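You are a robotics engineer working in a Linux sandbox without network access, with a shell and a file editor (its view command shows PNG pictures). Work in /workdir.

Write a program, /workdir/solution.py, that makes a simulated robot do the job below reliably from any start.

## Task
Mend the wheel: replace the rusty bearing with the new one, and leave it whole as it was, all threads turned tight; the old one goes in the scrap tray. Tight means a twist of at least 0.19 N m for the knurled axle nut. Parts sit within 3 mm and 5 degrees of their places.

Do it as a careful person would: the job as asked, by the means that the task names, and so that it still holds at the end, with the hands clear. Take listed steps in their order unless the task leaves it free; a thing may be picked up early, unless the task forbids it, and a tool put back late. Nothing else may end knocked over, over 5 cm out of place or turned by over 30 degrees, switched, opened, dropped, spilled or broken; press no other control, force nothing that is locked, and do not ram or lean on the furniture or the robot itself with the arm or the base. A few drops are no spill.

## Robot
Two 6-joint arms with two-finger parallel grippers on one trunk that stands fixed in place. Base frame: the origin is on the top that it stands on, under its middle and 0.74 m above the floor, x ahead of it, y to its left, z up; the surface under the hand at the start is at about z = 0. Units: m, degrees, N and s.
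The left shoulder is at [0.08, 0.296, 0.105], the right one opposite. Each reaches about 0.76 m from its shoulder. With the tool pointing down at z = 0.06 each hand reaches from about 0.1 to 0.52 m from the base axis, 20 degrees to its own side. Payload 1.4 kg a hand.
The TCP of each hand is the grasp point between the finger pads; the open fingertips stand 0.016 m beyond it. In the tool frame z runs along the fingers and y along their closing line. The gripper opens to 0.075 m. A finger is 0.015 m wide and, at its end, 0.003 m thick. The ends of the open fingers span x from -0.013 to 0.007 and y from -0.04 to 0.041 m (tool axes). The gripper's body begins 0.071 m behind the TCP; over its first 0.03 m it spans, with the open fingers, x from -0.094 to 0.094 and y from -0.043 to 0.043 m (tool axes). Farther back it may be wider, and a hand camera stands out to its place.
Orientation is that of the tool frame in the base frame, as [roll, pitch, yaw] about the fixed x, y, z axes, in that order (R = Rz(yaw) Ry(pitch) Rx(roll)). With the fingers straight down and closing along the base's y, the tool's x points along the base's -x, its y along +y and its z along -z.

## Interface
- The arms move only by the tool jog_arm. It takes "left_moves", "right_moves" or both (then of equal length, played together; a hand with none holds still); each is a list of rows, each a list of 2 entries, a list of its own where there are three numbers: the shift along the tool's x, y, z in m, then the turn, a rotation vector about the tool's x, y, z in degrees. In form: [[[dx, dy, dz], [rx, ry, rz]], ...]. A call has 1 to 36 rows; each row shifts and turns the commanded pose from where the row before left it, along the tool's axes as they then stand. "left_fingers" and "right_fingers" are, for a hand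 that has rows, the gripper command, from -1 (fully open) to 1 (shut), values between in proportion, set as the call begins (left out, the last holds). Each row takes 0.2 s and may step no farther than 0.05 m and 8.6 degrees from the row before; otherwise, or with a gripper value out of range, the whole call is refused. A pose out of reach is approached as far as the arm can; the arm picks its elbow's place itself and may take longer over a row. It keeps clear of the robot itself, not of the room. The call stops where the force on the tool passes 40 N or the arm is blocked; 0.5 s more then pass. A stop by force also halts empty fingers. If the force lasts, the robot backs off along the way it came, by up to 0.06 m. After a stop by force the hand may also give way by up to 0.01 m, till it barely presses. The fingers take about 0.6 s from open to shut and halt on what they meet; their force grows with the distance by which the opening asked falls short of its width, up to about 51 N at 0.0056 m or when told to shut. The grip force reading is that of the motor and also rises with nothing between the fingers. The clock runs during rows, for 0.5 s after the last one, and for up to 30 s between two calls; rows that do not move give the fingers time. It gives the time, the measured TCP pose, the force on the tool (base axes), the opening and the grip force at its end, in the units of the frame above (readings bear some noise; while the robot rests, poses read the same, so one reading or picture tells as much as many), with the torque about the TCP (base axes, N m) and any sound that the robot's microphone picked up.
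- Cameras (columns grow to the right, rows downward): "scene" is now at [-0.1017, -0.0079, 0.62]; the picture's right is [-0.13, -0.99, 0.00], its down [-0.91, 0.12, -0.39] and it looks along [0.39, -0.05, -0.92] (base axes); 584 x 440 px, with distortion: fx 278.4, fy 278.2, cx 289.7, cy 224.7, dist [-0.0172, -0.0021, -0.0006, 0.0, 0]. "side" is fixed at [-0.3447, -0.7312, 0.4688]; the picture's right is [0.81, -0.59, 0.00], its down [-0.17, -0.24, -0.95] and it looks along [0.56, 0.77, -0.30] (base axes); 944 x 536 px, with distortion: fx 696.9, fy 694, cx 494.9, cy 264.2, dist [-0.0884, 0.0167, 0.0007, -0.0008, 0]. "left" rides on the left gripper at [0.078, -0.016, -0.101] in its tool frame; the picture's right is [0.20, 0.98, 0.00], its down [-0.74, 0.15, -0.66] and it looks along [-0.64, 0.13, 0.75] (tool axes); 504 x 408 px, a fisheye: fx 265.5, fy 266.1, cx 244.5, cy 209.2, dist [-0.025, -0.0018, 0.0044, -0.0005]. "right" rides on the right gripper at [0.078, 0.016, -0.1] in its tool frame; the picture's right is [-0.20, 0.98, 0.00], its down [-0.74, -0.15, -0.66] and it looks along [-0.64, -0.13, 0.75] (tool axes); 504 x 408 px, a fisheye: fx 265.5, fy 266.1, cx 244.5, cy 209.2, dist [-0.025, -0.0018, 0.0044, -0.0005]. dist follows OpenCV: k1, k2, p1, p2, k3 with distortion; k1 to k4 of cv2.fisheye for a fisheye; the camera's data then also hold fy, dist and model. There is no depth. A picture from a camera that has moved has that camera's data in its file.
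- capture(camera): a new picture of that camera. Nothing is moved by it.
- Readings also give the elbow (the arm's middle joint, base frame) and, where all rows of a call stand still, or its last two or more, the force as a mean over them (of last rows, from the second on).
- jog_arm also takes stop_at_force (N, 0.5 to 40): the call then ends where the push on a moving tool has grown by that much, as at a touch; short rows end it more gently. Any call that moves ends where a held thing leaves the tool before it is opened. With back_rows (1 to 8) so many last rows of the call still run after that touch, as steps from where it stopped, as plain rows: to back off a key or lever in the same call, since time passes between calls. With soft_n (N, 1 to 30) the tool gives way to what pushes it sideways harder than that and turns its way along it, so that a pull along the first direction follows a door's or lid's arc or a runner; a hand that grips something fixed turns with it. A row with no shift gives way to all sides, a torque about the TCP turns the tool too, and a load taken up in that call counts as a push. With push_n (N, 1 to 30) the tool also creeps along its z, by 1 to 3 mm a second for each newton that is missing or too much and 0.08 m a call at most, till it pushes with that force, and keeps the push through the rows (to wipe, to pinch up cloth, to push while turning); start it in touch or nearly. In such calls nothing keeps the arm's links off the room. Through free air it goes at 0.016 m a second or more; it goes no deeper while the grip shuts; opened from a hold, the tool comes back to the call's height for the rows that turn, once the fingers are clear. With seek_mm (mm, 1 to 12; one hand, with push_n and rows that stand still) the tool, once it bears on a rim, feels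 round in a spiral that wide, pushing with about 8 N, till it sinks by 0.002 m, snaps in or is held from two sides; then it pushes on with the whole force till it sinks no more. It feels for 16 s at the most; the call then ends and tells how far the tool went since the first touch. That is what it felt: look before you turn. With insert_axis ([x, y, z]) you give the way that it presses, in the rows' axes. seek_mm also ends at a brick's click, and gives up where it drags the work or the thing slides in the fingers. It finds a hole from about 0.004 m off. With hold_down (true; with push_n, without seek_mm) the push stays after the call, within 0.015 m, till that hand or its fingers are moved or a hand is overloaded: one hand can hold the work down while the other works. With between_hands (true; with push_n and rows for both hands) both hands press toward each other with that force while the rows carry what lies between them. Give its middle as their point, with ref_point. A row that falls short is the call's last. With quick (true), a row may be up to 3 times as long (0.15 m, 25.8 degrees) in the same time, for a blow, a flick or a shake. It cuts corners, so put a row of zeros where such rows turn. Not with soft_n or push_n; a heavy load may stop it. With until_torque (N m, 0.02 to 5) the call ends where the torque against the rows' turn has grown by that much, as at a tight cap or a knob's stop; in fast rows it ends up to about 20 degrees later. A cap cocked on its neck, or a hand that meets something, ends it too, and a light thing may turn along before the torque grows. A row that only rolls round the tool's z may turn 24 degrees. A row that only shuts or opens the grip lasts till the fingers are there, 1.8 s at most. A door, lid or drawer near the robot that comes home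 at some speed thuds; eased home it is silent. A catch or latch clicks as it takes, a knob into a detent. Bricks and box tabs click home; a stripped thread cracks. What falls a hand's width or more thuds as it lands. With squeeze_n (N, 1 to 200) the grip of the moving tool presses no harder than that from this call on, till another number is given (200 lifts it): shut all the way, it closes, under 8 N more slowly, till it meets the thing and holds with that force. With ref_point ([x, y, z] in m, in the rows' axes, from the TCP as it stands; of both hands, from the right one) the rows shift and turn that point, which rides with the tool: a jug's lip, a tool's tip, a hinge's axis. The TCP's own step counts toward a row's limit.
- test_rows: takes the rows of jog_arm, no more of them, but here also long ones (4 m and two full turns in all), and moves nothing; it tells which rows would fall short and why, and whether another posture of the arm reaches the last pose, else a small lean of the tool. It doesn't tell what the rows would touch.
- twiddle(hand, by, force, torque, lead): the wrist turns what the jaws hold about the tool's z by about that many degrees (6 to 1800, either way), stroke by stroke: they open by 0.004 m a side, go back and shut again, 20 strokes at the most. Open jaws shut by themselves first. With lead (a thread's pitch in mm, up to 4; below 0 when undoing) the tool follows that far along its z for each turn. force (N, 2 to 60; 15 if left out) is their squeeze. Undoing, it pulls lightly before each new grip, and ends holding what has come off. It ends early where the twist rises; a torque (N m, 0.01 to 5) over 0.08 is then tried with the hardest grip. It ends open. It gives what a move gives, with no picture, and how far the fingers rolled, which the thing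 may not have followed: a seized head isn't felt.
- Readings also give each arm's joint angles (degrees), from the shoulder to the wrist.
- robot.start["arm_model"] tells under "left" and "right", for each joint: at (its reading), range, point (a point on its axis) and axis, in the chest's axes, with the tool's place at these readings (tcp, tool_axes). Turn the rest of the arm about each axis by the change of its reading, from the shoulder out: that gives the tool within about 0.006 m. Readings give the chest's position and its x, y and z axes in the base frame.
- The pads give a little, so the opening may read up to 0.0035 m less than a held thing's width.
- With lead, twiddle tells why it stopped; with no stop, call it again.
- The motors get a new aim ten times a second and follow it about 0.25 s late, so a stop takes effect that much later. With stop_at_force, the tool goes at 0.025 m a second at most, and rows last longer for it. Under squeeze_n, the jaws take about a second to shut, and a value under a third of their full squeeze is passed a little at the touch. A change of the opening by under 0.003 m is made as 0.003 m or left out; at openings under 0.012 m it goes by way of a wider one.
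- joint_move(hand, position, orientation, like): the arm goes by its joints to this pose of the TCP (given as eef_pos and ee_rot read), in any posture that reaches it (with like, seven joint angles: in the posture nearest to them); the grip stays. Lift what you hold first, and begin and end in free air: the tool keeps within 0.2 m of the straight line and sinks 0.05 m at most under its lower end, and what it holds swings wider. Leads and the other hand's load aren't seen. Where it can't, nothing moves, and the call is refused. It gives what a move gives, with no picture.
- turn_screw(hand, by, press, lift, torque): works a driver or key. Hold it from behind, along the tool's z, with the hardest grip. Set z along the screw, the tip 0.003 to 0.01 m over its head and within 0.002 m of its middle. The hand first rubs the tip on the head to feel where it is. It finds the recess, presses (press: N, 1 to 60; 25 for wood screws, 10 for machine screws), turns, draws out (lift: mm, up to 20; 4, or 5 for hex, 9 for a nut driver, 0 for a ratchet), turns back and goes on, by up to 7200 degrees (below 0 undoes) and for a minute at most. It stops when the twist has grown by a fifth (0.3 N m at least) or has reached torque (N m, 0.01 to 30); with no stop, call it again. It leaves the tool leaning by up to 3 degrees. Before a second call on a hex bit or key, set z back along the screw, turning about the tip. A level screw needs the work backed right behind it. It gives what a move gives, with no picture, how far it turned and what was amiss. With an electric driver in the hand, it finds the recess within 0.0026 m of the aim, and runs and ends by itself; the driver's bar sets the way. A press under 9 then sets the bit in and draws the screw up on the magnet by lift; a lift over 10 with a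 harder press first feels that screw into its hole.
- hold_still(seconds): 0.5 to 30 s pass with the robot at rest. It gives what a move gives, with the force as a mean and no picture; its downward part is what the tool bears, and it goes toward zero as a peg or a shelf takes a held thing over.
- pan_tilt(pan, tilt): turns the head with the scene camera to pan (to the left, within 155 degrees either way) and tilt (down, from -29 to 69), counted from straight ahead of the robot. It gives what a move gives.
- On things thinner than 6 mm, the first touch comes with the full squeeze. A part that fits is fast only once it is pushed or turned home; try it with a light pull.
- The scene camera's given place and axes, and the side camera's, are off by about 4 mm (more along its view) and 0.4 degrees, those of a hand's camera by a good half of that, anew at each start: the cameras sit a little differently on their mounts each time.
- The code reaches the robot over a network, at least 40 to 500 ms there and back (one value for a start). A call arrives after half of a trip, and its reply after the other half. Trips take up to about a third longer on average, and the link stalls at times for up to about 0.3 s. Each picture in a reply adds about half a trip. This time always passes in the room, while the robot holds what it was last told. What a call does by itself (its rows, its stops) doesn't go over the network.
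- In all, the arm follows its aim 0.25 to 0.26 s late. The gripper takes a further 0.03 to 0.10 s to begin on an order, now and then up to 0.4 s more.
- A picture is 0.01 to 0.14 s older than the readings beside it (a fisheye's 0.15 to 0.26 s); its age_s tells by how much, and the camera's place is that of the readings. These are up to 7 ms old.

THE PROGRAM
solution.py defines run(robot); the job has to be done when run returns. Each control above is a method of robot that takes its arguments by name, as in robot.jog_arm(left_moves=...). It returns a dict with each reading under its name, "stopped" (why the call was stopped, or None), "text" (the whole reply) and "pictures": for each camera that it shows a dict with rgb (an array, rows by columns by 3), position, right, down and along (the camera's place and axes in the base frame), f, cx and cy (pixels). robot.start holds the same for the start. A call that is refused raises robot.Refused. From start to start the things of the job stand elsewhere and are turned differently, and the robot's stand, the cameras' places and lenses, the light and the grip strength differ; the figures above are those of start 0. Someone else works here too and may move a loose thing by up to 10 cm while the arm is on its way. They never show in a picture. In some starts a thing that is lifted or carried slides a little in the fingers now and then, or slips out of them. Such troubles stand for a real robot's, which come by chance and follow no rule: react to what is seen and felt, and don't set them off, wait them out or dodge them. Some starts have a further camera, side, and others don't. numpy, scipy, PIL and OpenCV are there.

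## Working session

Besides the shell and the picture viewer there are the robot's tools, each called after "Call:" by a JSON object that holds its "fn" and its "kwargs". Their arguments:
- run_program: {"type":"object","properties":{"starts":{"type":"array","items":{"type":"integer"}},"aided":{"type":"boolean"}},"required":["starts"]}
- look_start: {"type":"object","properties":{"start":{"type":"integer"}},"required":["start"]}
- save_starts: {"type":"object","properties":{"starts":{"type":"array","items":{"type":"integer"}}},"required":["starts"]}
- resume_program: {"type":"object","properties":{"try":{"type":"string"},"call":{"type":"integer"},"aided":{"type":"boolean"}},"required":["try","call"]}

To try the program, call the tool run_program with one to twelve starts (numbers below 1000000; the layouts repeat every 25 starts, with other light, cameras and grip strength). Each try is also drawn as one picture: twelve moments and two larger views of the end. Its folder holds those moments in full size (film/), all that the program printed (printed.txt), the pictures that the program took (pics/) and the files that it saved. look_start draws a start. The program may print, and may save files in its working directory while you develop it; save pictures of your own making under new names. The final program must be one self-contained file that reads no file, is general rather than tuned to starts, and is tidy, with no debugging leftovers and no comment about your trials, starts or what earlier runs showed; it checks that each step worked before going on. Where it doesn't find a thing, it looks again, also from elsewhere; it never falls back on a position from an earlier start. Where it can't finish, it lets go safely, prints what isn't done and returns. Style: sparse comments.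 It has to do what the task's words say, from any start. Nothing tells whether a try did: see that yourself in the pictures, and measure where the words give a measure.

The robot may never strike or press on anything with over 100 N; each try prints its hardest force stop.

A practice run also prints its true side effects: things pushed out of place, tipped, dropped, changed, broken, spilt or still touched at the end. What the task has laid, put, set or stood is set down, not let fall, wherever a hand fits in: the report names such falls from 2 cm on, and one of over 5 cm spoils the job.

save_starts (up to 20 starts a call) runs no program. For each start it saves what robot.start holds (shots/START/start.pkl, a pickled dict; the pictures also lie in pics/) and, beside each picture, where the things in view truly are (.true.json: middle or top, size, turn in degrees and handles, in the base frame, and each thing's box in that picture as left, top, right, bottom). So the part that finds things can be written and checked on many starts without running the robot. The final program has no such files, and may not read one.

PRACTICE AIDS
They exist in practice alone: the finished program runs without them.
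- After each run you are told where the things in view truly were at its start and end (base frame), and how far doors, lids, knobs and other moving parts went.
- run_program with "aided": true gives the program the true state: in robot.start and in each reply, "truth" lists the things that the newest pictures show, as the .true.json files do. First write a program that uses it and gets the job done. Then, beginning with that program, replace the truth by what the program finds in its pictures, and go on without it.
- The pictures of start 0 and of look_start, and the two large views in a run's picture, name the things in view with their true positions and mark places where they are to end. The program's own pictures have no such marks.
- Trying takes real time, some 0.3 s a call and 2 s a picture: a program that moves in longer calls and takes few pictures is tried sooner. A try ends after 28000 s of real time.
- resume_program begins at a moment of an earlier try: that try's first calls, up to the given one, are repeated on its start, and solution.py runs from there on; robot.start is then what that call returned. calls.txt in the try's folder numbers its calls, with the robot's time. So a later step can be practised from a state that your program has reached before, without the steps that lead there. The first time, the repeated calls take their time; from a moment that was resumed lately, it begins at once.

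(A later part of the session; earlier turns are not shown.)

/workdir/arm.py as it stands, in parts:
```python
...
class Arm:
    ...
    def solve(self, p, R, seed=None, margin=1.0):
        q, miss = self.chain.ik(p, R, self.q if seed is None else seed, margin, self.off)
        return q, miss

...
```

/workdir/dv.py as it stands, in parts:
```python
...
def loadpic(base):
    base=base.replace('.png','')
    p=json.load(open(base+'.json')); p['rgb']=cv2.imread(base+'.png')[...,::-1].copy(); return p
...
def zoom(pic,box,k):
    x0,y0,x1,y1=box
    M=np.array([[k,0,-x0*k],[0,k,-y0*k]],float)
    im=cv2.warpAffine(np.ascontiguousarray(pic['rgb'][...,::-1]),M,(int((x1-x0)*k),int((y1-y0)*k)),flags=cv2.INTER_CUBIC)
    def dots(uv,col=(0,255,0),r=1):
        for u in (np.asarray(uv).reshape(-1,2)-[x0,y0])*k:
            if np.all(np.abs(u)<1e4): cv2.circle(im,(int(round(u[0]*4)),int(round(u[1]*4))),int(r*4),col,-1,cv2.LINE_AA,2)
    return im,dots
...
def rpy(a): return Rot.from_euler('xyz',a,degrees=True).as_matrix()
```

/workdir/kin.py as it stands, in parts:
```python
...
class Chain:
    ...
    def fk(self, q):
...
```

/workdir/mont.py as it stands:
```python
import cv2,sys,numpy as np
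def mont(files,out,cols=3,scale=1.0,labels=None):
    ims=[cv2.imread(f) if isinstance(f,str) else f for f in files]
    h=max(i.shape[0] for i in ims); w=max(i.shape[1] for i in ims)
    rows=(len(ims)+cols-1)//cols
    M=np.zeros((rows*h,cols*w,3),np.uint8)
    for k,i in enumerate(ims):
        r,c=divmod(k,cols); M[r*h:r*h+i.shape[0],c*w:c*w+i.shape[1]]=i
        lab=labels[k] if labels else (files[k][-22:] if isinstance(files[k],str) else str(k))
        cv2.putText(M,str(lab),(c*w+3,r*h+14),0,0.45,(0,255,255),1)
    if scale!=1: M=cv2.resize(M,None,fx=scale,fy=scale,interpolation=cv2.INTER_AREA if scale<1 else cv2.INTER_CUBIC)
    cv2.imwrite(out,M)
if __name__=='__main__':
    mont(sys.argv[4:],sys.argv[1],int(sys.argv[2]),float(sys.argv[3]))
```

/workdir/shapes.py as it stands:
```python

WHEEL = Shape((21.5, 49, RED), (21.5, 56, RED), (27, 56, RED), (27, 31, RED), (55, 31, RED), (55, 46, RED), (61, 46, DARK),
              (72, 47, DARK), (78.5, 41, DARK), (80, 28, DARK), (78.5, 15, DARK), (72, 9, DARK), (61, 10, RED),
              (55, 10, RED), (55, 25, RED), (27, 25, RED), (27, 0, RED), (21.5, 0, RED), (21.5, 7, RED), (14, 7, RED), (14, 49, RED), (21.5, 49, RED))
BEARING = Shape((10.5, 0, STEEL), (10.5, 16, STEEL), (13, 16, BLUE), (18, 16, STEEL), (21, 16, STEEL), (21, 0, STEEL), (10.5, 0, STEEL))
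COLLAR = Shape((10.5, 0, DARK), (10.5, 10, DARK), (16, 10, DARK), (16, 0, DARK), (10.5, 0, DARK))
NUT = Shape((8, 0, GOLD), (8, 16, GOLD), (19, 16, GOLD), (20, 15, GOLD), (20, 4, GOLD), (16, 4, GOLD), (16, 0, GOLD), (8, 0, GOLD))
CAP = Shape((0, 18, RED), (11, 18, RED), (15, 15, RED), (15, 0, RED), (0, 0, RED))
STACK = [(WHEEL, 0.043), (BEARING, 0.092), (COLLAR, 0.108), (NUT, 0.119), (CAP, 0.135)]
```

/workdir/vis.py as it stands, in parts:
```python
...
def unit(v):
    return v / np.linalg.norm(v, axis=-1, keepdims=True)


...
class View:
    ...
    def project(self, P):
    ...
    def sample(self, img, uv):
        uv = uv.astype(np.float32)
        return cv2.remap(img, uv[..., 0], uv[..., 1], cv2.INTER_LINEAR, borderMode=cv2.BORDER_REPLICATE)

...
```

Call:
{"fn": "resume_program", "kwargs": {"try": "012_start0", "call": 103, "aided": true}}

```text
start 0: the program ran to its end; ended at 304 s after 43 calls; force stops 0; side effects: truck wheel is still touched; picture: runs/013_start0/film.png
truly, at the start (base frame, m): bearing middle [0.041, -0.127, 0.008], turned -161.0 degrees; sack truck wheel middle [0.165, 0.05, 0.071], turned -90.0 degrees; bearing middle [0.165, 0.05, 0.1], turned -90.0 degrees; spacer collar middle [0.165, 0.05, 0.113], turned -90.0 degrees; knurled axle nut middle [0.165, 0.05, 0.127], turned -90.0 degrees; hub cap middle [0.165, 0.05, 0.144], turned -90.0 degrees; scrap tray inside top [0.26, -0.22, 0.004], turned -90.0 degrees; leaflet middle [0.398, 0.096, 0.133], turned -91.0 degrees; scrap tray middle [0.26, -0.22, 0.018], turned -90.0 degrees; deadbolt middle [0.665, -0.01, 0.01], turned -11.0 degrees
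truly, at the end (base frame, m): bearing middle [0.041, -0.127, 0.008], turned -161.0 degrees; sack truck wheel middle [0.119, 0.561, 0.029], turned 60.0 degrees; bearing middle [0.25, 0.458, 0.008], turned 25.0 degrees; spacer collar middle [0.269, 0.387, 0.005], turned 0.0 degrees; knurled axle nut middle [0.272, 0.317, 0.008], turned -38.0 degrees; hub cap middle [0.265, 0.25, 0.009], turned -36.0 degrees; rusty bearing middle [0.165, 0.05, 0.042], turned -90.0 degrees; scrap tray inside top [0.26, -0.22, 0.004], turned -90.0 degrees; leaflet middle [0.412, 0.095, 0.133], turned -94.0 degrees; bolt keep middle [0.315, 0.75, 0.012], turned -86.0 degrees; scrap tray middle [0.26, -0.22, 0.018], turned -90.0 degrees; lock cover middle [0.305, 0.89, 0.007], turned -90.0 degrees; door key middle [0.429, 0.835, 0.042], turned -90.0 degrees; square spindle middle [0.425, 0.88, 0.033], turned -90.0 degrees
truly, parts that move: electric cross screwdriver shaft turns from 0 (shut) to 360 (open) degrees: -0 at the start, -0 to -0 on the way, -0 at the end; way bar (green end pushed in: it drives in; red: o slides from -5 (shut) to 5 (open) mm: 5 at the start, 5 to 5 on the way, 5 at the end
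s=0.83 q=0.83 [ 1.4 -1.6  0.2] [ 0.2 -0.3]
  sight s=0.47 q=0.63 [-2.   0.6  0.6] [ 0.1 -0.5]
at t=257.4/309 p=[163.7  52.5  93.9] z=[  5.8 -13.7] q5=55.0 F=[ 0.8 -0.8  2. ] M=[ 6.  7. -3.] gap=74.9 g=0.0 
grip t=259.0/312 p=[164.7  52.9  93.8] z=[  6.  -13.6] q5=55.0 F=[ 0.8 -0.2  4.5] M=[8. 5. 4.] gap=53.3 g=50.8 
lift 0.104727 t=261.2/318 p=[163.3  53.3  98. ] z=[  5.7 -13.5] q5=56.2 F=[  0.5   3.8 -10.6] M=[-14.   1.  -5.] gap=53.3 g=51.3 
[ 0.2 -0.6 -2.6  2.  -0.7  0.3]
lift 0.124727 t=263.6/322 p=[165.5  54.  115.9] z=[  5.4 -12.7] q5=61.2 F=[ -3.9   4.9 -10.4] M=[-11. -10.   4.] gap=53.3 g=50.9 
[-0.  -0.1 -2.3  1.6 -0.6 -0. ]
lift 0.164727 t=266.6/327 p=[165.4  53.8 156.7] z=[  5.6 -12.4] q5=70.6 F=[ -0.3   6.5 -11. ] M=[-10.   3.  -7.] gap=53.3 g=51.0 
[ 0.5 -0.1 -2.2  1.2  0.2  0.5]
lift 0.209727 t=269.7/331 p=[162.9  54.9 201.4] z=[  4.8 -11.7] q5=82.0 F=[ -0.7   4.5 -10.8] M=[-2. -5.  2.] gap=53.3 g=51.3 
[ 0.4 -0.2 -2.1  0.3 -0.5  0.3]
    bearing [41, -127, 8] t0 y-161; sack truc [161, 52, 178] t2 y-90; bearing [250, 458, 8] t0 y25; spacer co [269, 387, 5] t0 y0; knurled a [272, 317, 8] t0 y-38; hub cap [265, 250, 9] t0 y-36; rusty bea [165, 50, 42] t0 y-90
 t=277.6/347 p=[116.2 567.3 160.7] z=[ 1.6 12.9] q5=72.2 F=[ 0.5 -6.8 -9.8] M=[-4.  8.  4.] gap=52.6 g=46.7 
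 t=280.0/351 p=[118.8 564.9  59.7] z=[ 2.6 13. ] q5=48.7 F=[-0.3  1.4 -1.4] M=[-3.  5.  7.] gap=52.6 g=47.1 
down t=282.2/355 p=[116.6 563.   54. ] z=[ 2.5 12.7] q5=47.7 F=[0.7 2.2 9.3] M=[ 3. 20.  8.] gap=52.6 g=47.1 
    bearing [41, -127, 8] t0 y-161; sack truc [119, 561, 29] t3 y60; bearing [250, 458, 8] t0 y25; spacer co [269, 387, 5] t0 y0; knurled a [272, 317, 8] t0 y-38; hub cap [265, 250, 9] t0 y-36; rusty bea [165, 50, 42] t0 y-90
 t=289.1/369 p=[199.4 -80.6 150.1] z=[ 5.5 18.8] q5=62.3 F=[3.1 2.7 2.2] M=[-2. 10. -1.] gap=74.9 g=0.0 
 t=292.3/374 p=[179.1 -20.4 190.8] z=[ 5.5 18.6] q5=70.1 F=[-0.3 -5.1 -4. ] M=[5. 6. 8.] gap=74.9 g=0.1 
 t=298.5/383 p=[204.  -47.5 208.7] z=[-15.4  18.3] q5=86.8 F=[0.7 1.3 2.6] M=[ -6. -11.   6.] gap=74.9 g=0.1 
 t=301.7/389 p=[165.3  50.4 200.7] z=[-16.5  17.9] q5=78.5 F=[-2.5 -6.5 -3.8] M=[-2. 10.  7.] gap=74.9 g=0.0 
 t=303.5/393 p=[164.3  49.6 169.1] z=[-16.8  17.5] q5=71.8 F=[5.4 5.5 2.6] M=[6. 8. 4.] gap=74.9 g=0.1 
STATE end left [1.055, -0.519, 1.119, -0.826, 2.403, -0.243] [-78.971, 0.144, 121.344, 44.384, 86.957, -0.291]
STATE end right [-1.195, 0.169, 0.549, 0.918, -1.159, -1.151] [57.745, 8.863, 91.782, 71.099, 67.394, 105.788]
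```

```bash
cd /workdir; cut -c1-260 runs/013_start0/printed.txt | head -130; ls runs/013_start0/pics
```

```text
down t=222.7/267 p=[249.8 460.9  24. ] z=[0.1 0.4] q5=52.5 F=[1.3 0.5 5.3] M=[ 1. 15.  1.] gap=39.8 g=46.2 
 t=236.0/281 p=[203.7 -48.2 208.8] z=[-15.4  18. ] q5=86.5 F=[-2.5 -3.6 -3.4] M=[ -2. -10.   5.] gap=74.9 g=0.1 
[38.3  0.9 90.6 86.5 65.6 84.4]
 t=238.7/284 p=[165.1  49.7 201.2] z=[-16.4  17.9] q5=78.0 F=[-2.8 -6.7 -4.7] M=[0. 8. 3.] gap=74.9 g=0.0 
  sight s=0.61 q=0.82 [-4.1 -2.7 -7.4] [-0.1  2.3]
 t=241.1/289 p=[165.1  50.  171.2] z=[-16.5  18.2] q5=71.2 F=[ 1.4 -0.5  3.3] M=[ 1. 11.  4.] gap=74.9 g=0.0 
  sight s=0.68 q=0.75 [-0.7 -0.7  0.3] [ 0.4 -0.2]
[-1.2  0.2  0.5  0.9 -1.2 -1.2]
 t=244.8/294 p=[ 216.2 -111.2  198.8] z=[-12.4  19.8] q5=87.4 F=[-1.3  1.8 -3.9] M=[11.  1. -7.] gap=74.9 g=0.0 
  sight s=0.83 q=0.83 [ 1.4 -1.6  0.2] [ 0.2 -0.3]
  sight s=0.47 q=0.63 [-2.   0.6  0.6] [ 0.1 -0.5]
at t=257.4/309 p=[163.7  52.5  93.9] z=[  5.8 -13.7] q5=55.0 F=[ 0.8 -0.8  2. ] M=[ 6.  7. -3.] gap=74.9 g=0.0 
grip t=259.0/312 p=[164.7  52.9  93.8] z=[  6.  -13.6] q5=55.0 F=[ 0.8 -0.2  4.5] M=[8. 5. 4.] gap=53.3 g=50.8 
lift 0.104727 t=261.2/318 p=[163.3  53.3  98. ] z=[  5.7 -13.5] q5=56.2 F=[  0.5   3.8 -10.6] M=[-14.   1.  -5.] gap=53.3 g=51.3 
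[ 0.2 -0.6 -2.6  2.  -0.7  0.3]
lift 0.124727 t=263.6/322 p=[165.5  54.  115.9] z=[  5.4 -12.7] q5=61.2 F=[ -3.9   4.9 -10.4] M=[-11. -10.   4.] gap=53.3 g=50.9 
[-0.  -0.1 -2.3  1.6 -0.6 -0. ]
lift 0.164727 t=266.6/327 p=[165.4  53.8 156.7] z=[  5.6 -12.4] q5=70.6 F=[ -0.3   6.5 -11. ] M=[-10.   3.  -7.] gap=53.3 g=51.0 
[ 0.5 -0.1 -2.2  1.2  0.2  0.5]
lift 0.209727 t=269.7/331 p=[162.9  54.9 201.4] z=[  4.8 -11.7] q5=82.0 F=[ -0.7   4.5 -10.8] M=[-2. -5.  2.] gap=53.3 g=51.3 
[ 0.4 -0.2 -2.1  0.3 -0.5  0.3]
    bearing [41, -127, 8] t0 y-161; sack truc [161, 52, 178] t2 y-90; bearing [250, 458, 8] t0 y25; spacer co [269, 387, 5] t0 y0; knurled a [272, 317, 8] t0 y-38; hub cap [265, 250, 9] t0 y-36; rusty bea [165, 50, 42] t0 y-90
 t=277.6/347 p=[116.2 567.3 160.7] z=[ 1.6 12.9] q5=72.2 F=[ 0.5 -6.8 -9.8] M=[-4.  8.  4.] gap=52.6 g=46.7 
 t=280.0/351 p=[118.8 564.9  59.7] z=[ 2.6 13. ] q5=48.7 F=[-0.3  1.4 -1.4] M=[-3.  5.  7.] gap=52.6 g=47.1 
down t=282.2/355 p=[116.6 563.   54. ] z=[ 2.5 12.7] q5=47.7 F=[0.7 2.2 9.3] M=[ 3. 20.  8.] gap=52.6 g=47.1 
    bearing [41, -127, 8] t0 y-161; sack truc [119, 561, 29] t3 y60; bearing [250, 458, 8] t0 y25; spacer co [269, 387, 5] t0 y0; knurled a [272, 317, 8] t0 y-38; hub cap [265, 250, 9] t0 y-36; rusty bea [165, 50, 42] t0 y-90
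 t=289.1/369 p=[199.4 -80.6 150.1] z=[ 5.5 18.8] q5=62.3 F=[3.1 2.7 2.2] M=[-2. 10. -1.] gap=74.9 g=0.0 
 t=292.3/374 p=[179.1 -20.4 190.8] z=[ 5.5 18.6] q5=70.1 F=[-0.3 -5.1 -4. ] M=[5. 6. 8.] gap=74.9 g=0.1 
 t=298.5/383 p=[204.  -47.5 208.7] z=[-15.4  18.3] q5=86.8 F=[0.7 1.3 2.6] M=[ -6. -11.   6.] gap=74.9 g=0.1 
 t=301.7/389 p=[165.3  50.4 200.7] z=[-16.5  17.9] q5=78.5 F=[-2.5 -6.5 -3.8] M=[-2. 10.  7.] gap=74.9 g=0.0 
 t=303.5/393 p=[164.3  49.6 169.1] z=[-16.8  17.5] q5=71.8 F=[5.4 5.5 2.6] M=[6. 8. 4.] gap=74.9 g=0.1 
STATE end left [1.055, -0.519, 1.119, -0.826, 2.403, -0.243] [-78.971, 0.144, 121.344, 44.384, 86.957, -0.291]
STATE end right [-1.195, 0.169, 0.549, 0.918, -1.159, -1.151] [57.745, 8.863, 91.782, 71.099, 67.394, 105.788]
142_right.json
142_right.png
144_right.json
144_right.png
148_left.json
148_left.png
150_left.json
150_left.png
153_left.json
153_left.png
159_left.json
159_left.png
160_right.json
160_right.png
161_side.json
161_side.png
164_left.json
164_left.png
167_scene.json
167_scene.png
168_side.json
168_side.png
170_right.json
170_right.png
172_right.json
172_right.png
175_right.json
175_right.png
177_right.json
177_right.png
179_right.json
179_right.png
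```

```bash
cd /workdir/runs/013_start0/pics && python3 ../../../mont.py ../../../m.png 4 0.9 142_right.png 148_left.png 153_left.png 159_left.png 160_right.png 164_left.png 167_scene.png 170_right.png 172_right.png 175_right.png 177_right.png 179_right.png
```

```text
(no output)
```

View /workdir/m.png

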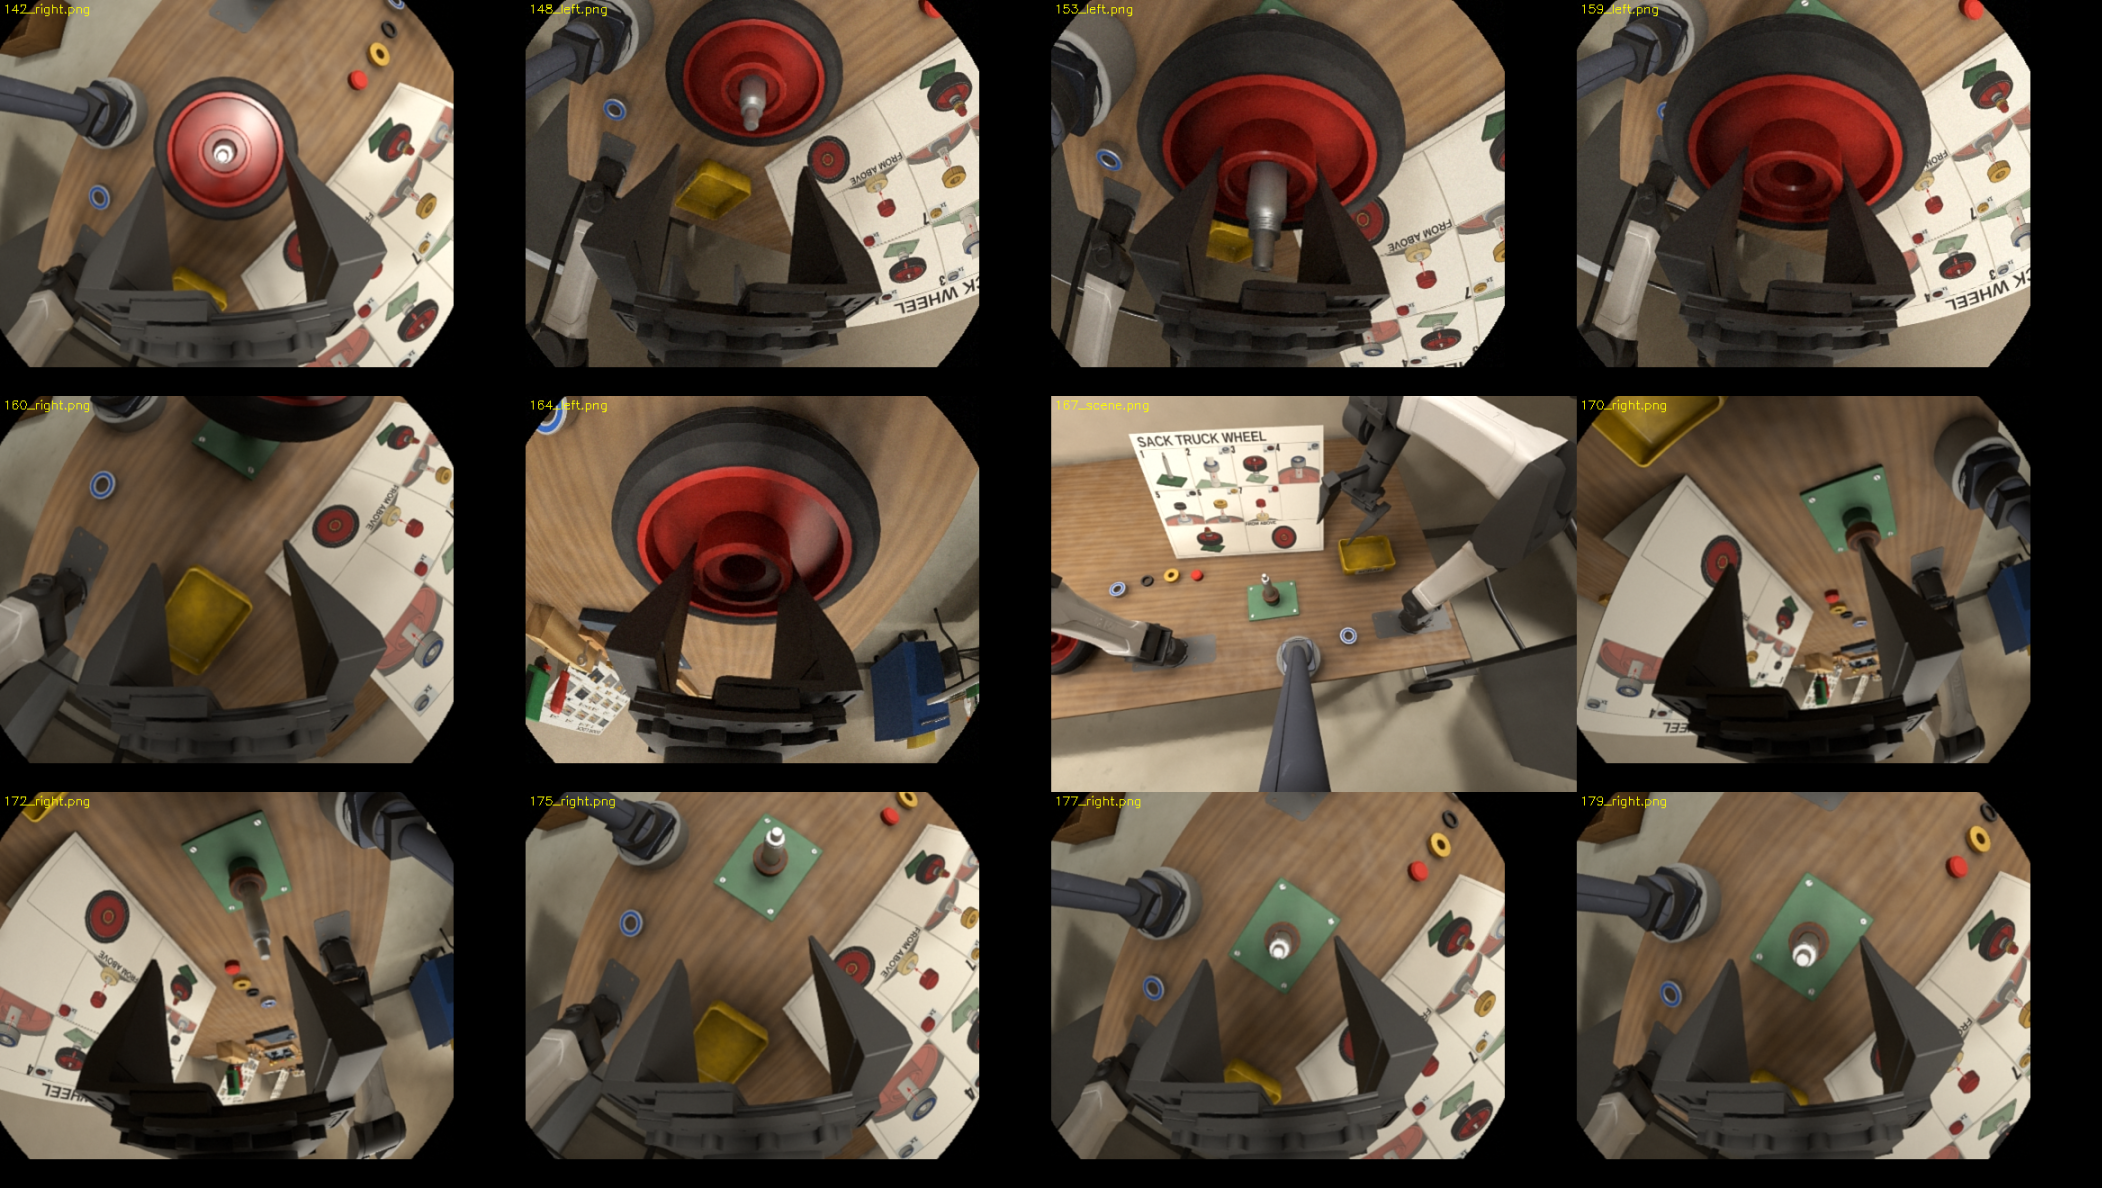

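```bash
cd /workdir && python3 - <<'EOF'
from dv import *
B='runs/013_start0/pics/'
ims=[]
for f,box,k in(('153_left',(180,130,300,310),5),('172_right',(190,10,340,190),5),('175_right',(190,10,340,150),5),('179_right',(180,80,340,240),5)):
    ims.append(zoom(loadpic(B+f),box,k)[0])
mont(ims,'m.png',4,0.65)
EOF
```

```text
(no output)
```

View /workdir/m.png

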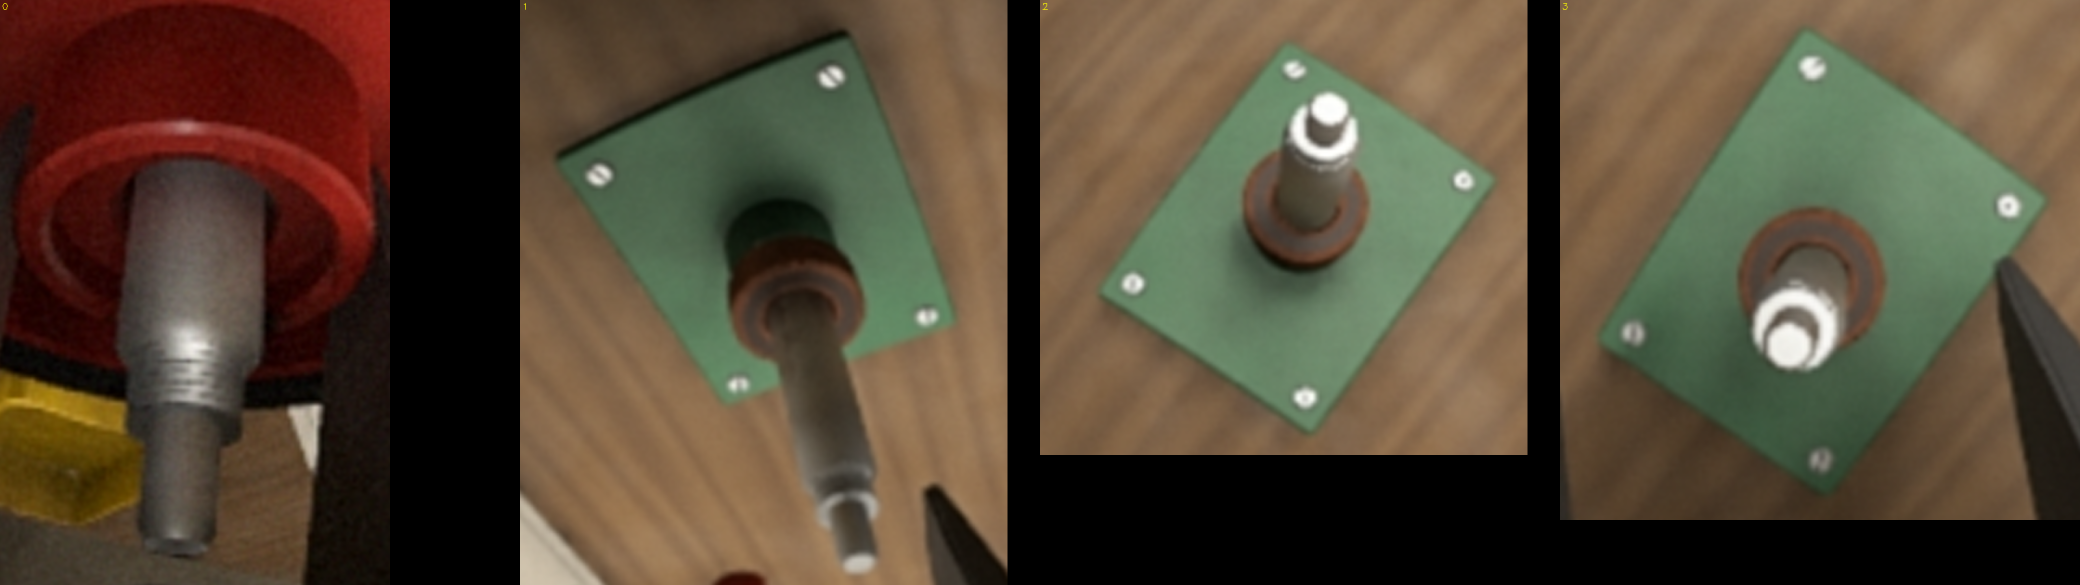

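```bash
cd /workdir && cat > an3.py <<'EOF'
from dv import *
for s in (0,1):
  d=pickle.load(open(f'shots/{s}/start.pkl','rb'))
  log=pickle.load(open(f'runs/010_start{s}/log.pkl','rb'))
  for n in('left','right'):
    c=Chain(d['arm_model'][n],np.array(d['chest position']))
    E,T=[],[]
    for name,tag,cmd,q,F,M,t in log:
        if name!=n: continue
        J=c.fk(np.radians(q))[2]
        E.append(np.radians(cmd-q)); T.append(J.T@np.r_[F,M])
    E,T=np.array(E),np.array(T)
    out=[]
    for j in range(6):
        k=np.polyfit(E[:,j],T[:,j],1); r=T[:,j]-np.polyval(k,E[:,j])
        out.append('%.1f (%.2f±%.2f)'%(k[0],k[1],r.std()))
    print(s,n,out)
EOF
python3 an3.py; grep -E "pull|lift|down" runs/011_start0/printed.txt | head -3
```

```text
0 left ['-37.1 (-0.05±0.14)', '35.5 (0.15±0.17)', '-105.8 (-0.07±0.27)', '70.8 (0.08±0.29)', '28.0 (0.01±0.11)', '-17.0 (-0.02±0.08)']
0 right ['-38.7 (-0.04±0.19)', '40.4 (0.14±0.18)', '-106.6 (-0.07±0.41)', '77.2 (0.02±0.32)', '16.3 (0.01±0.13)', '-11.1 (-0.01±0.08)']
1 left ['-36.4 (-0.02±0.15)', '33.7 (0.13±0.19)', '-103.8 (-0.16±0.42)', '66.3 (0.02±0.29)', '21.6 (-0.02±0.09)', '-15.2 (-0.01±0.07)']
1 right ['-38.3 (-0.04±0.18)', '30.9 (0.14±0.19)', '-115.5 (-0.16±0.40)', '81.3 (-0.01±0.30)', '19.2 (0.01±0.12)', '-11.1 (-0.01±0.07)']
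down 0.028 t=32.7 p=[230.1 220.   26.9] z=[ 0.1 -0.1] q5=52.4 F=[-0.5 -1.   2.8] M=[-2.  7. -2.] gap=28.8 g=50.9 
down 0.024 t=33.9 p=[229.5 219.9  23.3] z=[0.2 0.2] q5=51.5 F=[1.1 1.3 3.4] M=[-5. 10. -6.] gap=28.8 g=51.5 
down 0.02 t=35.1 p=[230.6 219.7  19.4] z=[0. 0.] q5=50.5 F=[-0.1 -0.7  2.2] M=[8. 4. 5.] gap=28.8 g=51.2 
```

```bash
cd /workdir && cat > an3.py <<'EOF'
from dv import *
from scipy.optimize import lsq_linear
d=pickle.load(open(f'shots/0/start.pkl','rb'))
log=pickle.load(open(f'runs/010_start0/log.pkl','rb'))
c=Chain(d['arm_model']['left'],np.array(d['chest position']))
A,B=[],[]
for name,tag,cmd,q,F,M,t in log:
    if name!='left': continue
    J=c.fk(np.radians(q))[2]; E=np.radians(cmd-q)
    G=-np.linalg.inv(J.T)*E
    if len(A)<8: print(np.r_[F,M], G@[80,80,80,40,10,10],G@[80,80,80,10,10,10])
    A.append(G[:3]); B.append(F)
A,B=np.vstack(A),np.concatenate(B)
k=np.linalg.lstsq(A,B,rcond=None)[0]; print(k,(A@k-B).std(),B.std())
EOF
python3 an3.py
```

```text
[-3.6   3.6  -5.1  -0.06 -0.06 -0.05] [ -5.074   7.888 -10.3    -1.653  -1.805  -0.085] [-5.497  7.932 -8.614 -1.578 -1.494 -0.076]
[ 4.5  -3.6   3.5   0.08  0.04  0.08] [ 4.916 -6.191  8.156  1.355  1.752  0.068] [ 5.313 -6.293  6.801  1.307  1.494  0.072]
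[-3.8   3.4  -4.7  -0.07 -0.09 -0.05] [-6.175  6.253 -9.305 -1.354 -1.876 -0.091] [-6.471  6.284 -8.142 -1.301 -1.662 -0.084]
[ 3.3  -2.6   4.2   0.06  0.07  0.1 ] [ 5.402 -4.116  8.376  1.005  1.892  0.038] [ 5.842 -4.229  6.872  0.953  1.606  0.043]
[-3.8   3.1  -4.8  -0.08 -0.02 -0.06] [-4.76   5.081 -8.262 -1.094 -1.532 -0.097] [-5.053  5.107 -7.093 -1.041 -1.317 -0.09 ]
[ 2.7  -2.2   4.2   0.05  0.07  0.09] [ 6.065 -3.996  9.93   1.015  2.222  0.02 ] [ 6.647 -4.151  7.93   0.946  1.842  0.028]
[-1.    3.4  -6.8  -0.08 -0.04 -0.08] [ -2.715   5.521 -11.362  -1.879  -1.374  -0.112] [-3.122  5.884 -9.949 -1.67  -1.161 -0.108]
[ 0.5  -2.8   3.9   0.08  0.01  0.07] [-0.742 -3.972  7.657  1.531  0.697  0.139] [-0.188 -4.598  5.799  1.271  0.392  0.156]
[44.645 37.845 52.107 -3.761  6.777  2.702] 0.7641500143951342 3.730514188568529
```

```bash
cd /workdir && cat > an3.py <<'EOF'
from dv import *
d=pickle.load(open(f'shots/0/start.pkl','rb'))
c=Chain(d['arm_model']['left'],np.array(d['chest position']))
log=[l[2:6] for l in pickle.load(open(f'runs/010_start0/log.pkl','rb')) if l[0]=='left']
for w in (1e-3,0.01,0.03,0.05,0.1,0.2,0.3):
  A,B,A2,B2=[],[],[],[]
  for cmd,q,F,M in log:
    J=c.fk(np.radians(q))[2]; E=np.radians(cmd-q)
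    S=np.diag([1,1,1,w,w,w]); K=J.T@S
    G=-S@np.linalg.solve(K.T@K+0.0003*np.eye(6),K.T)*E
    A.append(G[:3]); B.append(F); A2.append(G[3:]); B2.append(M)
  A,B,A2,B2=np.vstack(A),np.concatenate(B),np.vstack(A2),np.concatenate(B2)
  k=np.linalg.lstsq(A,B,rcond=None)[0]; print(w,k,(A@k-B).std(),B.std(),(A2@k-B2).std(),B2.std())
EOF
python3 an3.py
```

```text
0.001 [  7.368   6.901 132.947 -41.652 -68.848  23.198] 0.8278779082725047 3.730514188568529 0.06887295922890603 0.06960866000606179
0.01 [ 17.377  18.835 120.085 -30.439 -76.143  -8.924] 0.8024715283034369 3.730514188568529 0.12238631828545271 0.06960866000606179
0.03 [ 54.537  46.538  73.178  -0.483 -79.759 -13.735] 0.7385249408314996 3.730514188568529 0.5002693924064231 0.06960866000606179
0.05 [ 60.574  44.273  59.783   0.057 -32.181  -4.461] 0.7488479637380056 3.730514188568529 0.5141132878714255 0.06960866000606179
0.1 [50.492 40.143 54.418 -2.333 -0.625  1.218] 0.7578333736779207 3.730514188568529 0.5505777615253534 0.06960866000606179
0.2 [46.602 38.684 53.223 -3.305  5.425  2.401] 0.761426078967467 3.730514188568529 0.5651198240804137 0.06960866000606179
0.3 [45.848 38.392 53.011 -3.503  6.404  2.602] 0.7622346787482633 3.730514188568529 0.567784567687119 0.06960866000606179
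```

```bash
cd /workdir && cat > fing.py <<'EOF'
from dv import *
def hand(s,n):
    d=pickle.load(open(f'shots/{s}/start.pkl','rb')); p=d['pictures'][n]; v=View(p)
    R=rpy(d[n+'_ee_rot']); t=np.array(d[n+'_eef_pos'])
    v.o,v.R=R.T@(v.o-t),R.T@v.R
    return p,v,d[n+'_finger_gap']
if __name__=='__main__':
    ims=[]
    for s in range(8):
        for n in('left','right'):
            p,v,g=hand(s,n); print(s,n,v.o*1000,v.R[:,2],v.f,v.c,p['rgb'].shape,g)
            if s<6:
              for sg in(-1,1):
                c=v.project(np.array([0,sg*0.0385,0.016]))
                im,dots=zoom(p,(c[0]-28,c[1]-12,c[0]+28,c[1]+50),4); dots(c,r=2); ims.append(im)
    mont(ims,'m.png',8,1)
EOF
python3 fing.py
```

```text
0 left [  78.8    -16.654 -100.531] [-0.643  0.135  0.754] [265.5 266.1] [244.5 209.2] (408, 504, 3) 0.0749
0 right [  78.472   16.503 -101.255] [-0.644 -0.133  0.754] [265.5 266.1] [244.5 209.2] (408, 504, 3) 0.0749
1 left [  78.576  -17.168 -100.545] [-0.642  0.134  0.755] [265.5 266.1] [244.5 209.2] (408, 504, 3) 0.0749
1 right [  78.722   15.932 -101.159] [-0.643 -0.133  0.754] [265.5 266.1] [244.5 209.2] (408, 504, 3) 0.0749
2 left [  78.731  -15.945 -100.664] [-0.643  0.133  0.754] [265.5 266.1] [244.5 209.2] (408, 504, 3) 0.0749
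2 right [  78.293   16.855 -101.185] [-0.643 -0.133  0.754] [265.5 266.1] [244.5 209.2] (408, 504, 3) 0.0749
3 left [  77.93   -16.825 -100.084] [-0.643  0.134  0.754] [265.5 266.1] [244.5 209.2] (408, 504, 3) 0.0749
3 right [  78.495   16.089 -100.986] [-0.643 -0.133  0.755] [265.5 266.1] [244.5 209.2] (408, 504, 3) 0.0749
4 left [  77.809  -16.6   -100.472] [-0.644  0.133  0.753] [265.5 266.1] [244.5 209.2] (408, 504, 3) 0.075
4 right [  78.517   15.369 -101.303] [-0.645 -0.132  0.753] [265.5 266.1] [244.5 209.2] (408, 504, 3) 0.075
5 left [  78.327  -16.79  -100.302] [-0.643  0.134  0.754] [265.5 266.1] [244.5 209.2] (408, 504, 3) 0.0749
5 right [  78.54    16.464 -101.025] [-0.643 -0.133  0.754] [265.5 266.1] [244.5 209.2] (408, 504, 3) 0.0749
6 left [  78.835  -16.086 -100.8  ] [-0.644  0.132  0.753] [265.5 266.1] [244.5 209.2] (408, 504, 3) 0.075
6 right [  78.243   16.746 -101.297] [-0.643 -0.134  0.754] [265.5 266.1] [244.5 209.2] (408, 504, 3) 0.075
7 left [  77.757  -16.698 -100.441] [-0.643  0.133  0.754] [265.5 266.1] [244.5 209.2] (408, 504, 3) 0.075
7 right [  78.247   15.58  -100.945] [-0.644 -0.134  0.753] [265.5 266.1] [244.5 209.2] (408, 504, 3) 0.075
```

View /workdir/m.png

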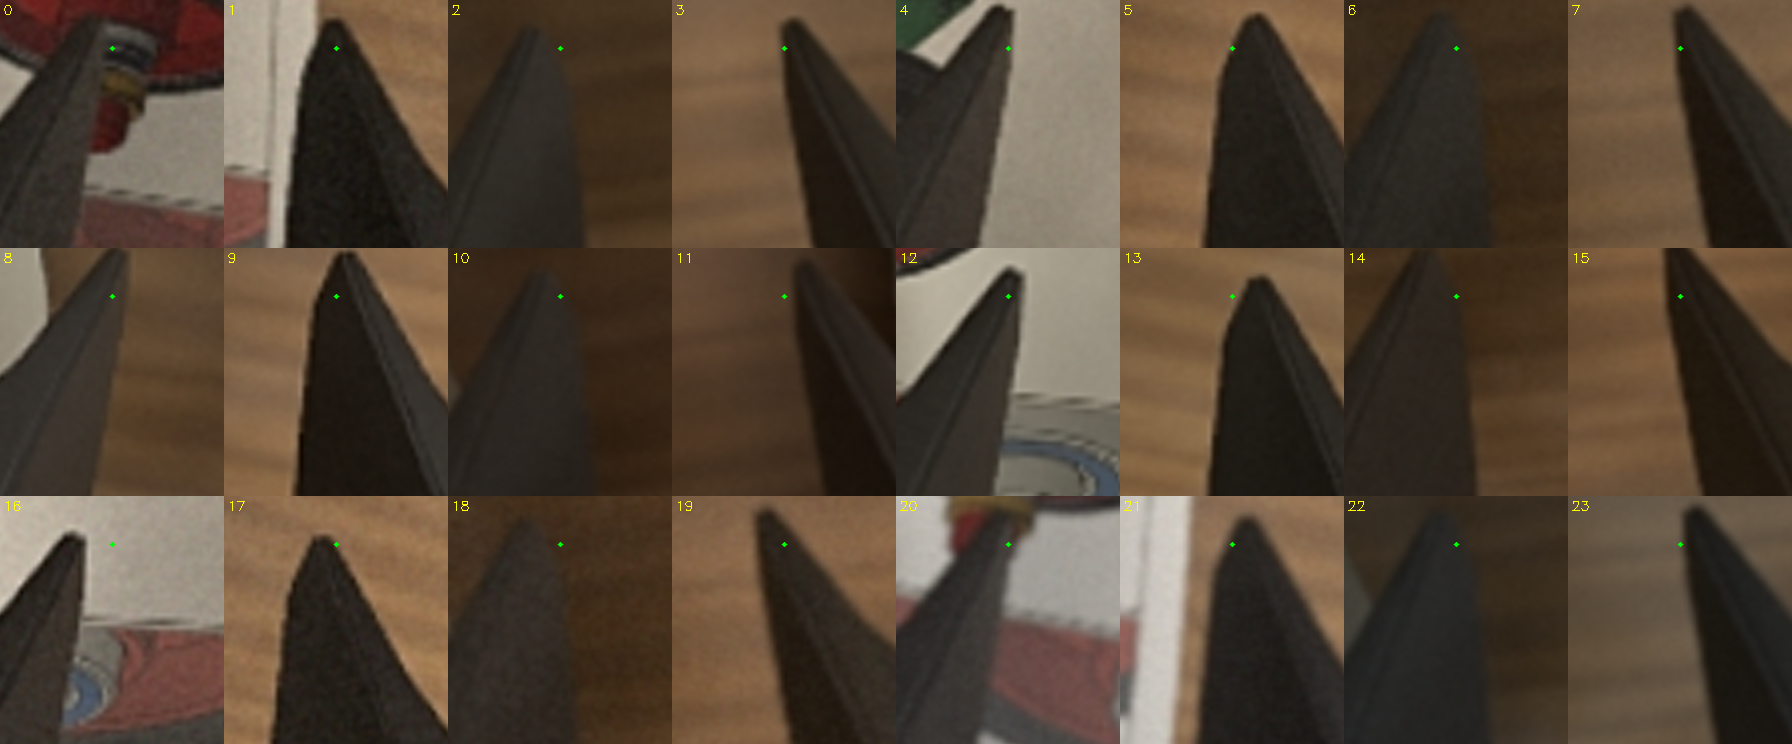

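```bash
cd /workdir && cat > fing2.py <<'EOF'
from fing import *
from scipy.optimize import minimize
H=[hand(s,n)+(n,) for s in range(40) for n in('left','right')]
def outline(F,gap,side):
    P=(F/1000+[0,gap/2,0])*[1,side,1]
    return np.vstack([np.linspace(a,b,k+1)[:-1]+(b-a)/2/k for a,b,k in zip(P[:-1],P[1:],(14,3,4,12))]), np.repeat(np.diff(P,axis=0),(14,3,4,12),axis=0)
def score(v,S,F,gap,side,shifts):
    P,T=outline(F,gap,side); uv=v.project(P); n=unit(v.project(P+0.01*T)-uv)[:,::-1]*[-side,side]
    a,b=(v.sample(S,uv+shifts[:,None]+s*n) for s in(1,-1))
    return np.clip(a-b,-0.3,0.5).mean(1)
g=np.arange(-10,10.1,0.25); SH=np.stack(np.meshgrid(g,g),-1).reshape(-1,2)
F=np.array([[7,8,-6],[5,2.5,16],[5,0,16],[-2,0,16],[-13,0,0.]])
Ss=[np.log(np.maximum(v.rgb[...,0]-0.5*v.rgb[...,2],0)+15) for p,v,gap,n in H]
for it in range(4):
    res=[]
    for (p,v,gap,n),S in zip(H,Ss):
        r=[]
        for side in(-1,1):
            sc=score(v,S,F,gap,side,SH); r.append((*SH[sc.argmax()],sc.max()))
        res.append(r)
    res=np.array(res)
    print(F.round(1).tolist(),res[...,2].mean(),res[...,2].min(),'mean shift',res[0::2,:,:2].mean(0).ravel(),res[1::2,:,:2].mean(0).ravel(),'sd',res[...,:2].std(0).ravel())
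    if it==3: break
    mean=np.stack([res[0::2,:,:2].mean(0),res[1::2,:,:2].mean(0)])
    def mk(x): return np.array([[x[0]+2,x[1],-6],[x[0],x[2],x[5]],[x[0],0,x[5]],[x[3],0,x[5]],[x[4],0,0]])
    def cost(x):
        return -np.mean([score(v,S,mk(x),gap,side,(res[i,k,:2]-mean[i%2,k])[None])[0] for i,((p,v,gap,n),S) in enumerate(zip(H,Ss)) if i<40 for k,side in enumerate((-1,1))])
    x0=[F[1,0],F[0,1],F[1,1],F[3,0],F[4,0],F[1,2]]
    r=minimize(lambda x:cost(np.r_[x,16]),x0[:5],method='Nelder-Mead',options=dict(maxfev=250,initial_simplex=np.vstack([x0[:5],x0[:5]+np.eye(5)*1.0]))); F=mk(np.r_[r.x,16])
T=[]
for (p,v,gap,n),r in zip(H,res):
    P=np.array([[0.004,s*(gap/2+0.001),0.01] for s in(-1,1)]); uv=v.project(P)
    J=np.column_stack([(v.project(P+1e-5*e)-uv).ravel()/1e-5 for e in np.eye(3)])
    t=np.linalg.lstsq(J,r[:,:2].ravel(),rcond=None)[0]; T.append(np.r_[t*1000,np.abs(J@t-r[:,:2].ravel()).max()])
T=np.array(T); print(T[:20].round(1)); print(T.mean(0),T.std(0),np.abs(T).max(0))
ims=[]
for i in range(12):
    p,v,gap,n=H[i]
    for k,side in enumerate((-1,1)):
        c=v.project(np.array([0,side*0.0385,0.016])); im,dots=zoom(p,(c[0]-28,c[1]-16,c[0]+28,c[1]+40),4)
        dots(v.project(outline(F,gap,side)[0])+res[i,k,:2]); ims.append(im)
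mont(ims,'m.png',8)
EOF
time python3 fing2.py
```

```text
[[7.0, 8.0, -6.0], [5.0, 2.5, 16.0], [5.0, 0.0, 16.0], [-2.0, 0.0, 16.0], [-13.0, 0.0, 0.0]] 0.2960764213465154 0.0897102802991867 mean shift [-0.769  0.75  -2.031  1.231] [-0.106 -0.087 -0.656  0.875] sd [3.738 4.207 2.96  3.375]
[[6.8, 5.7, -6.0], [4.8, 3.1, 16.0], [4.8, 0.0, 16.0], [-3.8, 0.0, 16.0], [-18.0, 0.0, 0.0]] 0.36994692012667657 0.07643111050128937 mean shift [-0.944 -0.094 -0.675  0.375] [-1.669 -0.469 -0.256 -0.1  ] sd [4.056 4.11  2.952 3.229]
[[6.8, 5.6, -6.0], [4.8, 3.1, 16.0], [4.8, 0.0, 16.0], [-4.4, 0.0, 16.0], [-18.1, 0.0, 0.0]] 0.3710594589356333 0.07593080401420593 mean shift [-0.669  0.025 -0.631  0.294] [-1.794 -0.419 -0.194 -0.156] sd [4.013 4.008 2.947 3.208]
[[6.9, 5.4, -6.0], [4.9, 3.0, 16.0], [4.9, 0.0, 16.0], [-4.4, 0.0, 16.0], [-18.2, 0.0, 0.0]] 0.37186028230935336 0.07713330537080765 mean shift [-0.688 -0.013 -0.519  0.35 ] [-1.812 -0.438 -0.125 -0.144] sd [4.044 3.991 2.94  3.208]
[[-0.6 -2.3 -0.1  0.1]
 [ 1.5 -0.  -3.7  0.4]
 [ 2.9 -0.2 -2.4  0.5]
 [ 0.9  0.3  0.2  0.3]
 [-0.1  0.1  3.6  0.1]
 [ 2.1  1.4 -3.5  0.3]
 [ 0.3  1.3 -2.2  0.1]
 [ 3.8 -0.8 -0.2  0.3]
 [-2.8 -3.8 -2.2  0.6]
 [ 0.1 -2.5  0.2  0.5]
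 [ 0.4 -0.3 -1.1  0.7]
 [ 1.8  1.1 -2.1  0.6]
 [ 1.5 -0.9  0.4  0.1]
 [ 0.9 -0.3 -0.9  0.3]
 [-1.5  3.4  6.   7. ]
 [ 2.1 -1.5 -1.2  0.6]
 [ 0.5 -1.9  2.4  0.1]
 [ 3.8 -1.2 -2.4  0.4]
 [ 2.2 -2.7 -1.7  0.1]
 [-0.1 -0.4 -0.7  0.3]]
[ 0.543 -0.324 -0.719  0.605] [2.53  1.811 2.641 1.106] [8.591 4.543 8.904 7.016]
real	0m12.687s
user	0m11.727s
sys	0m1.574s
```

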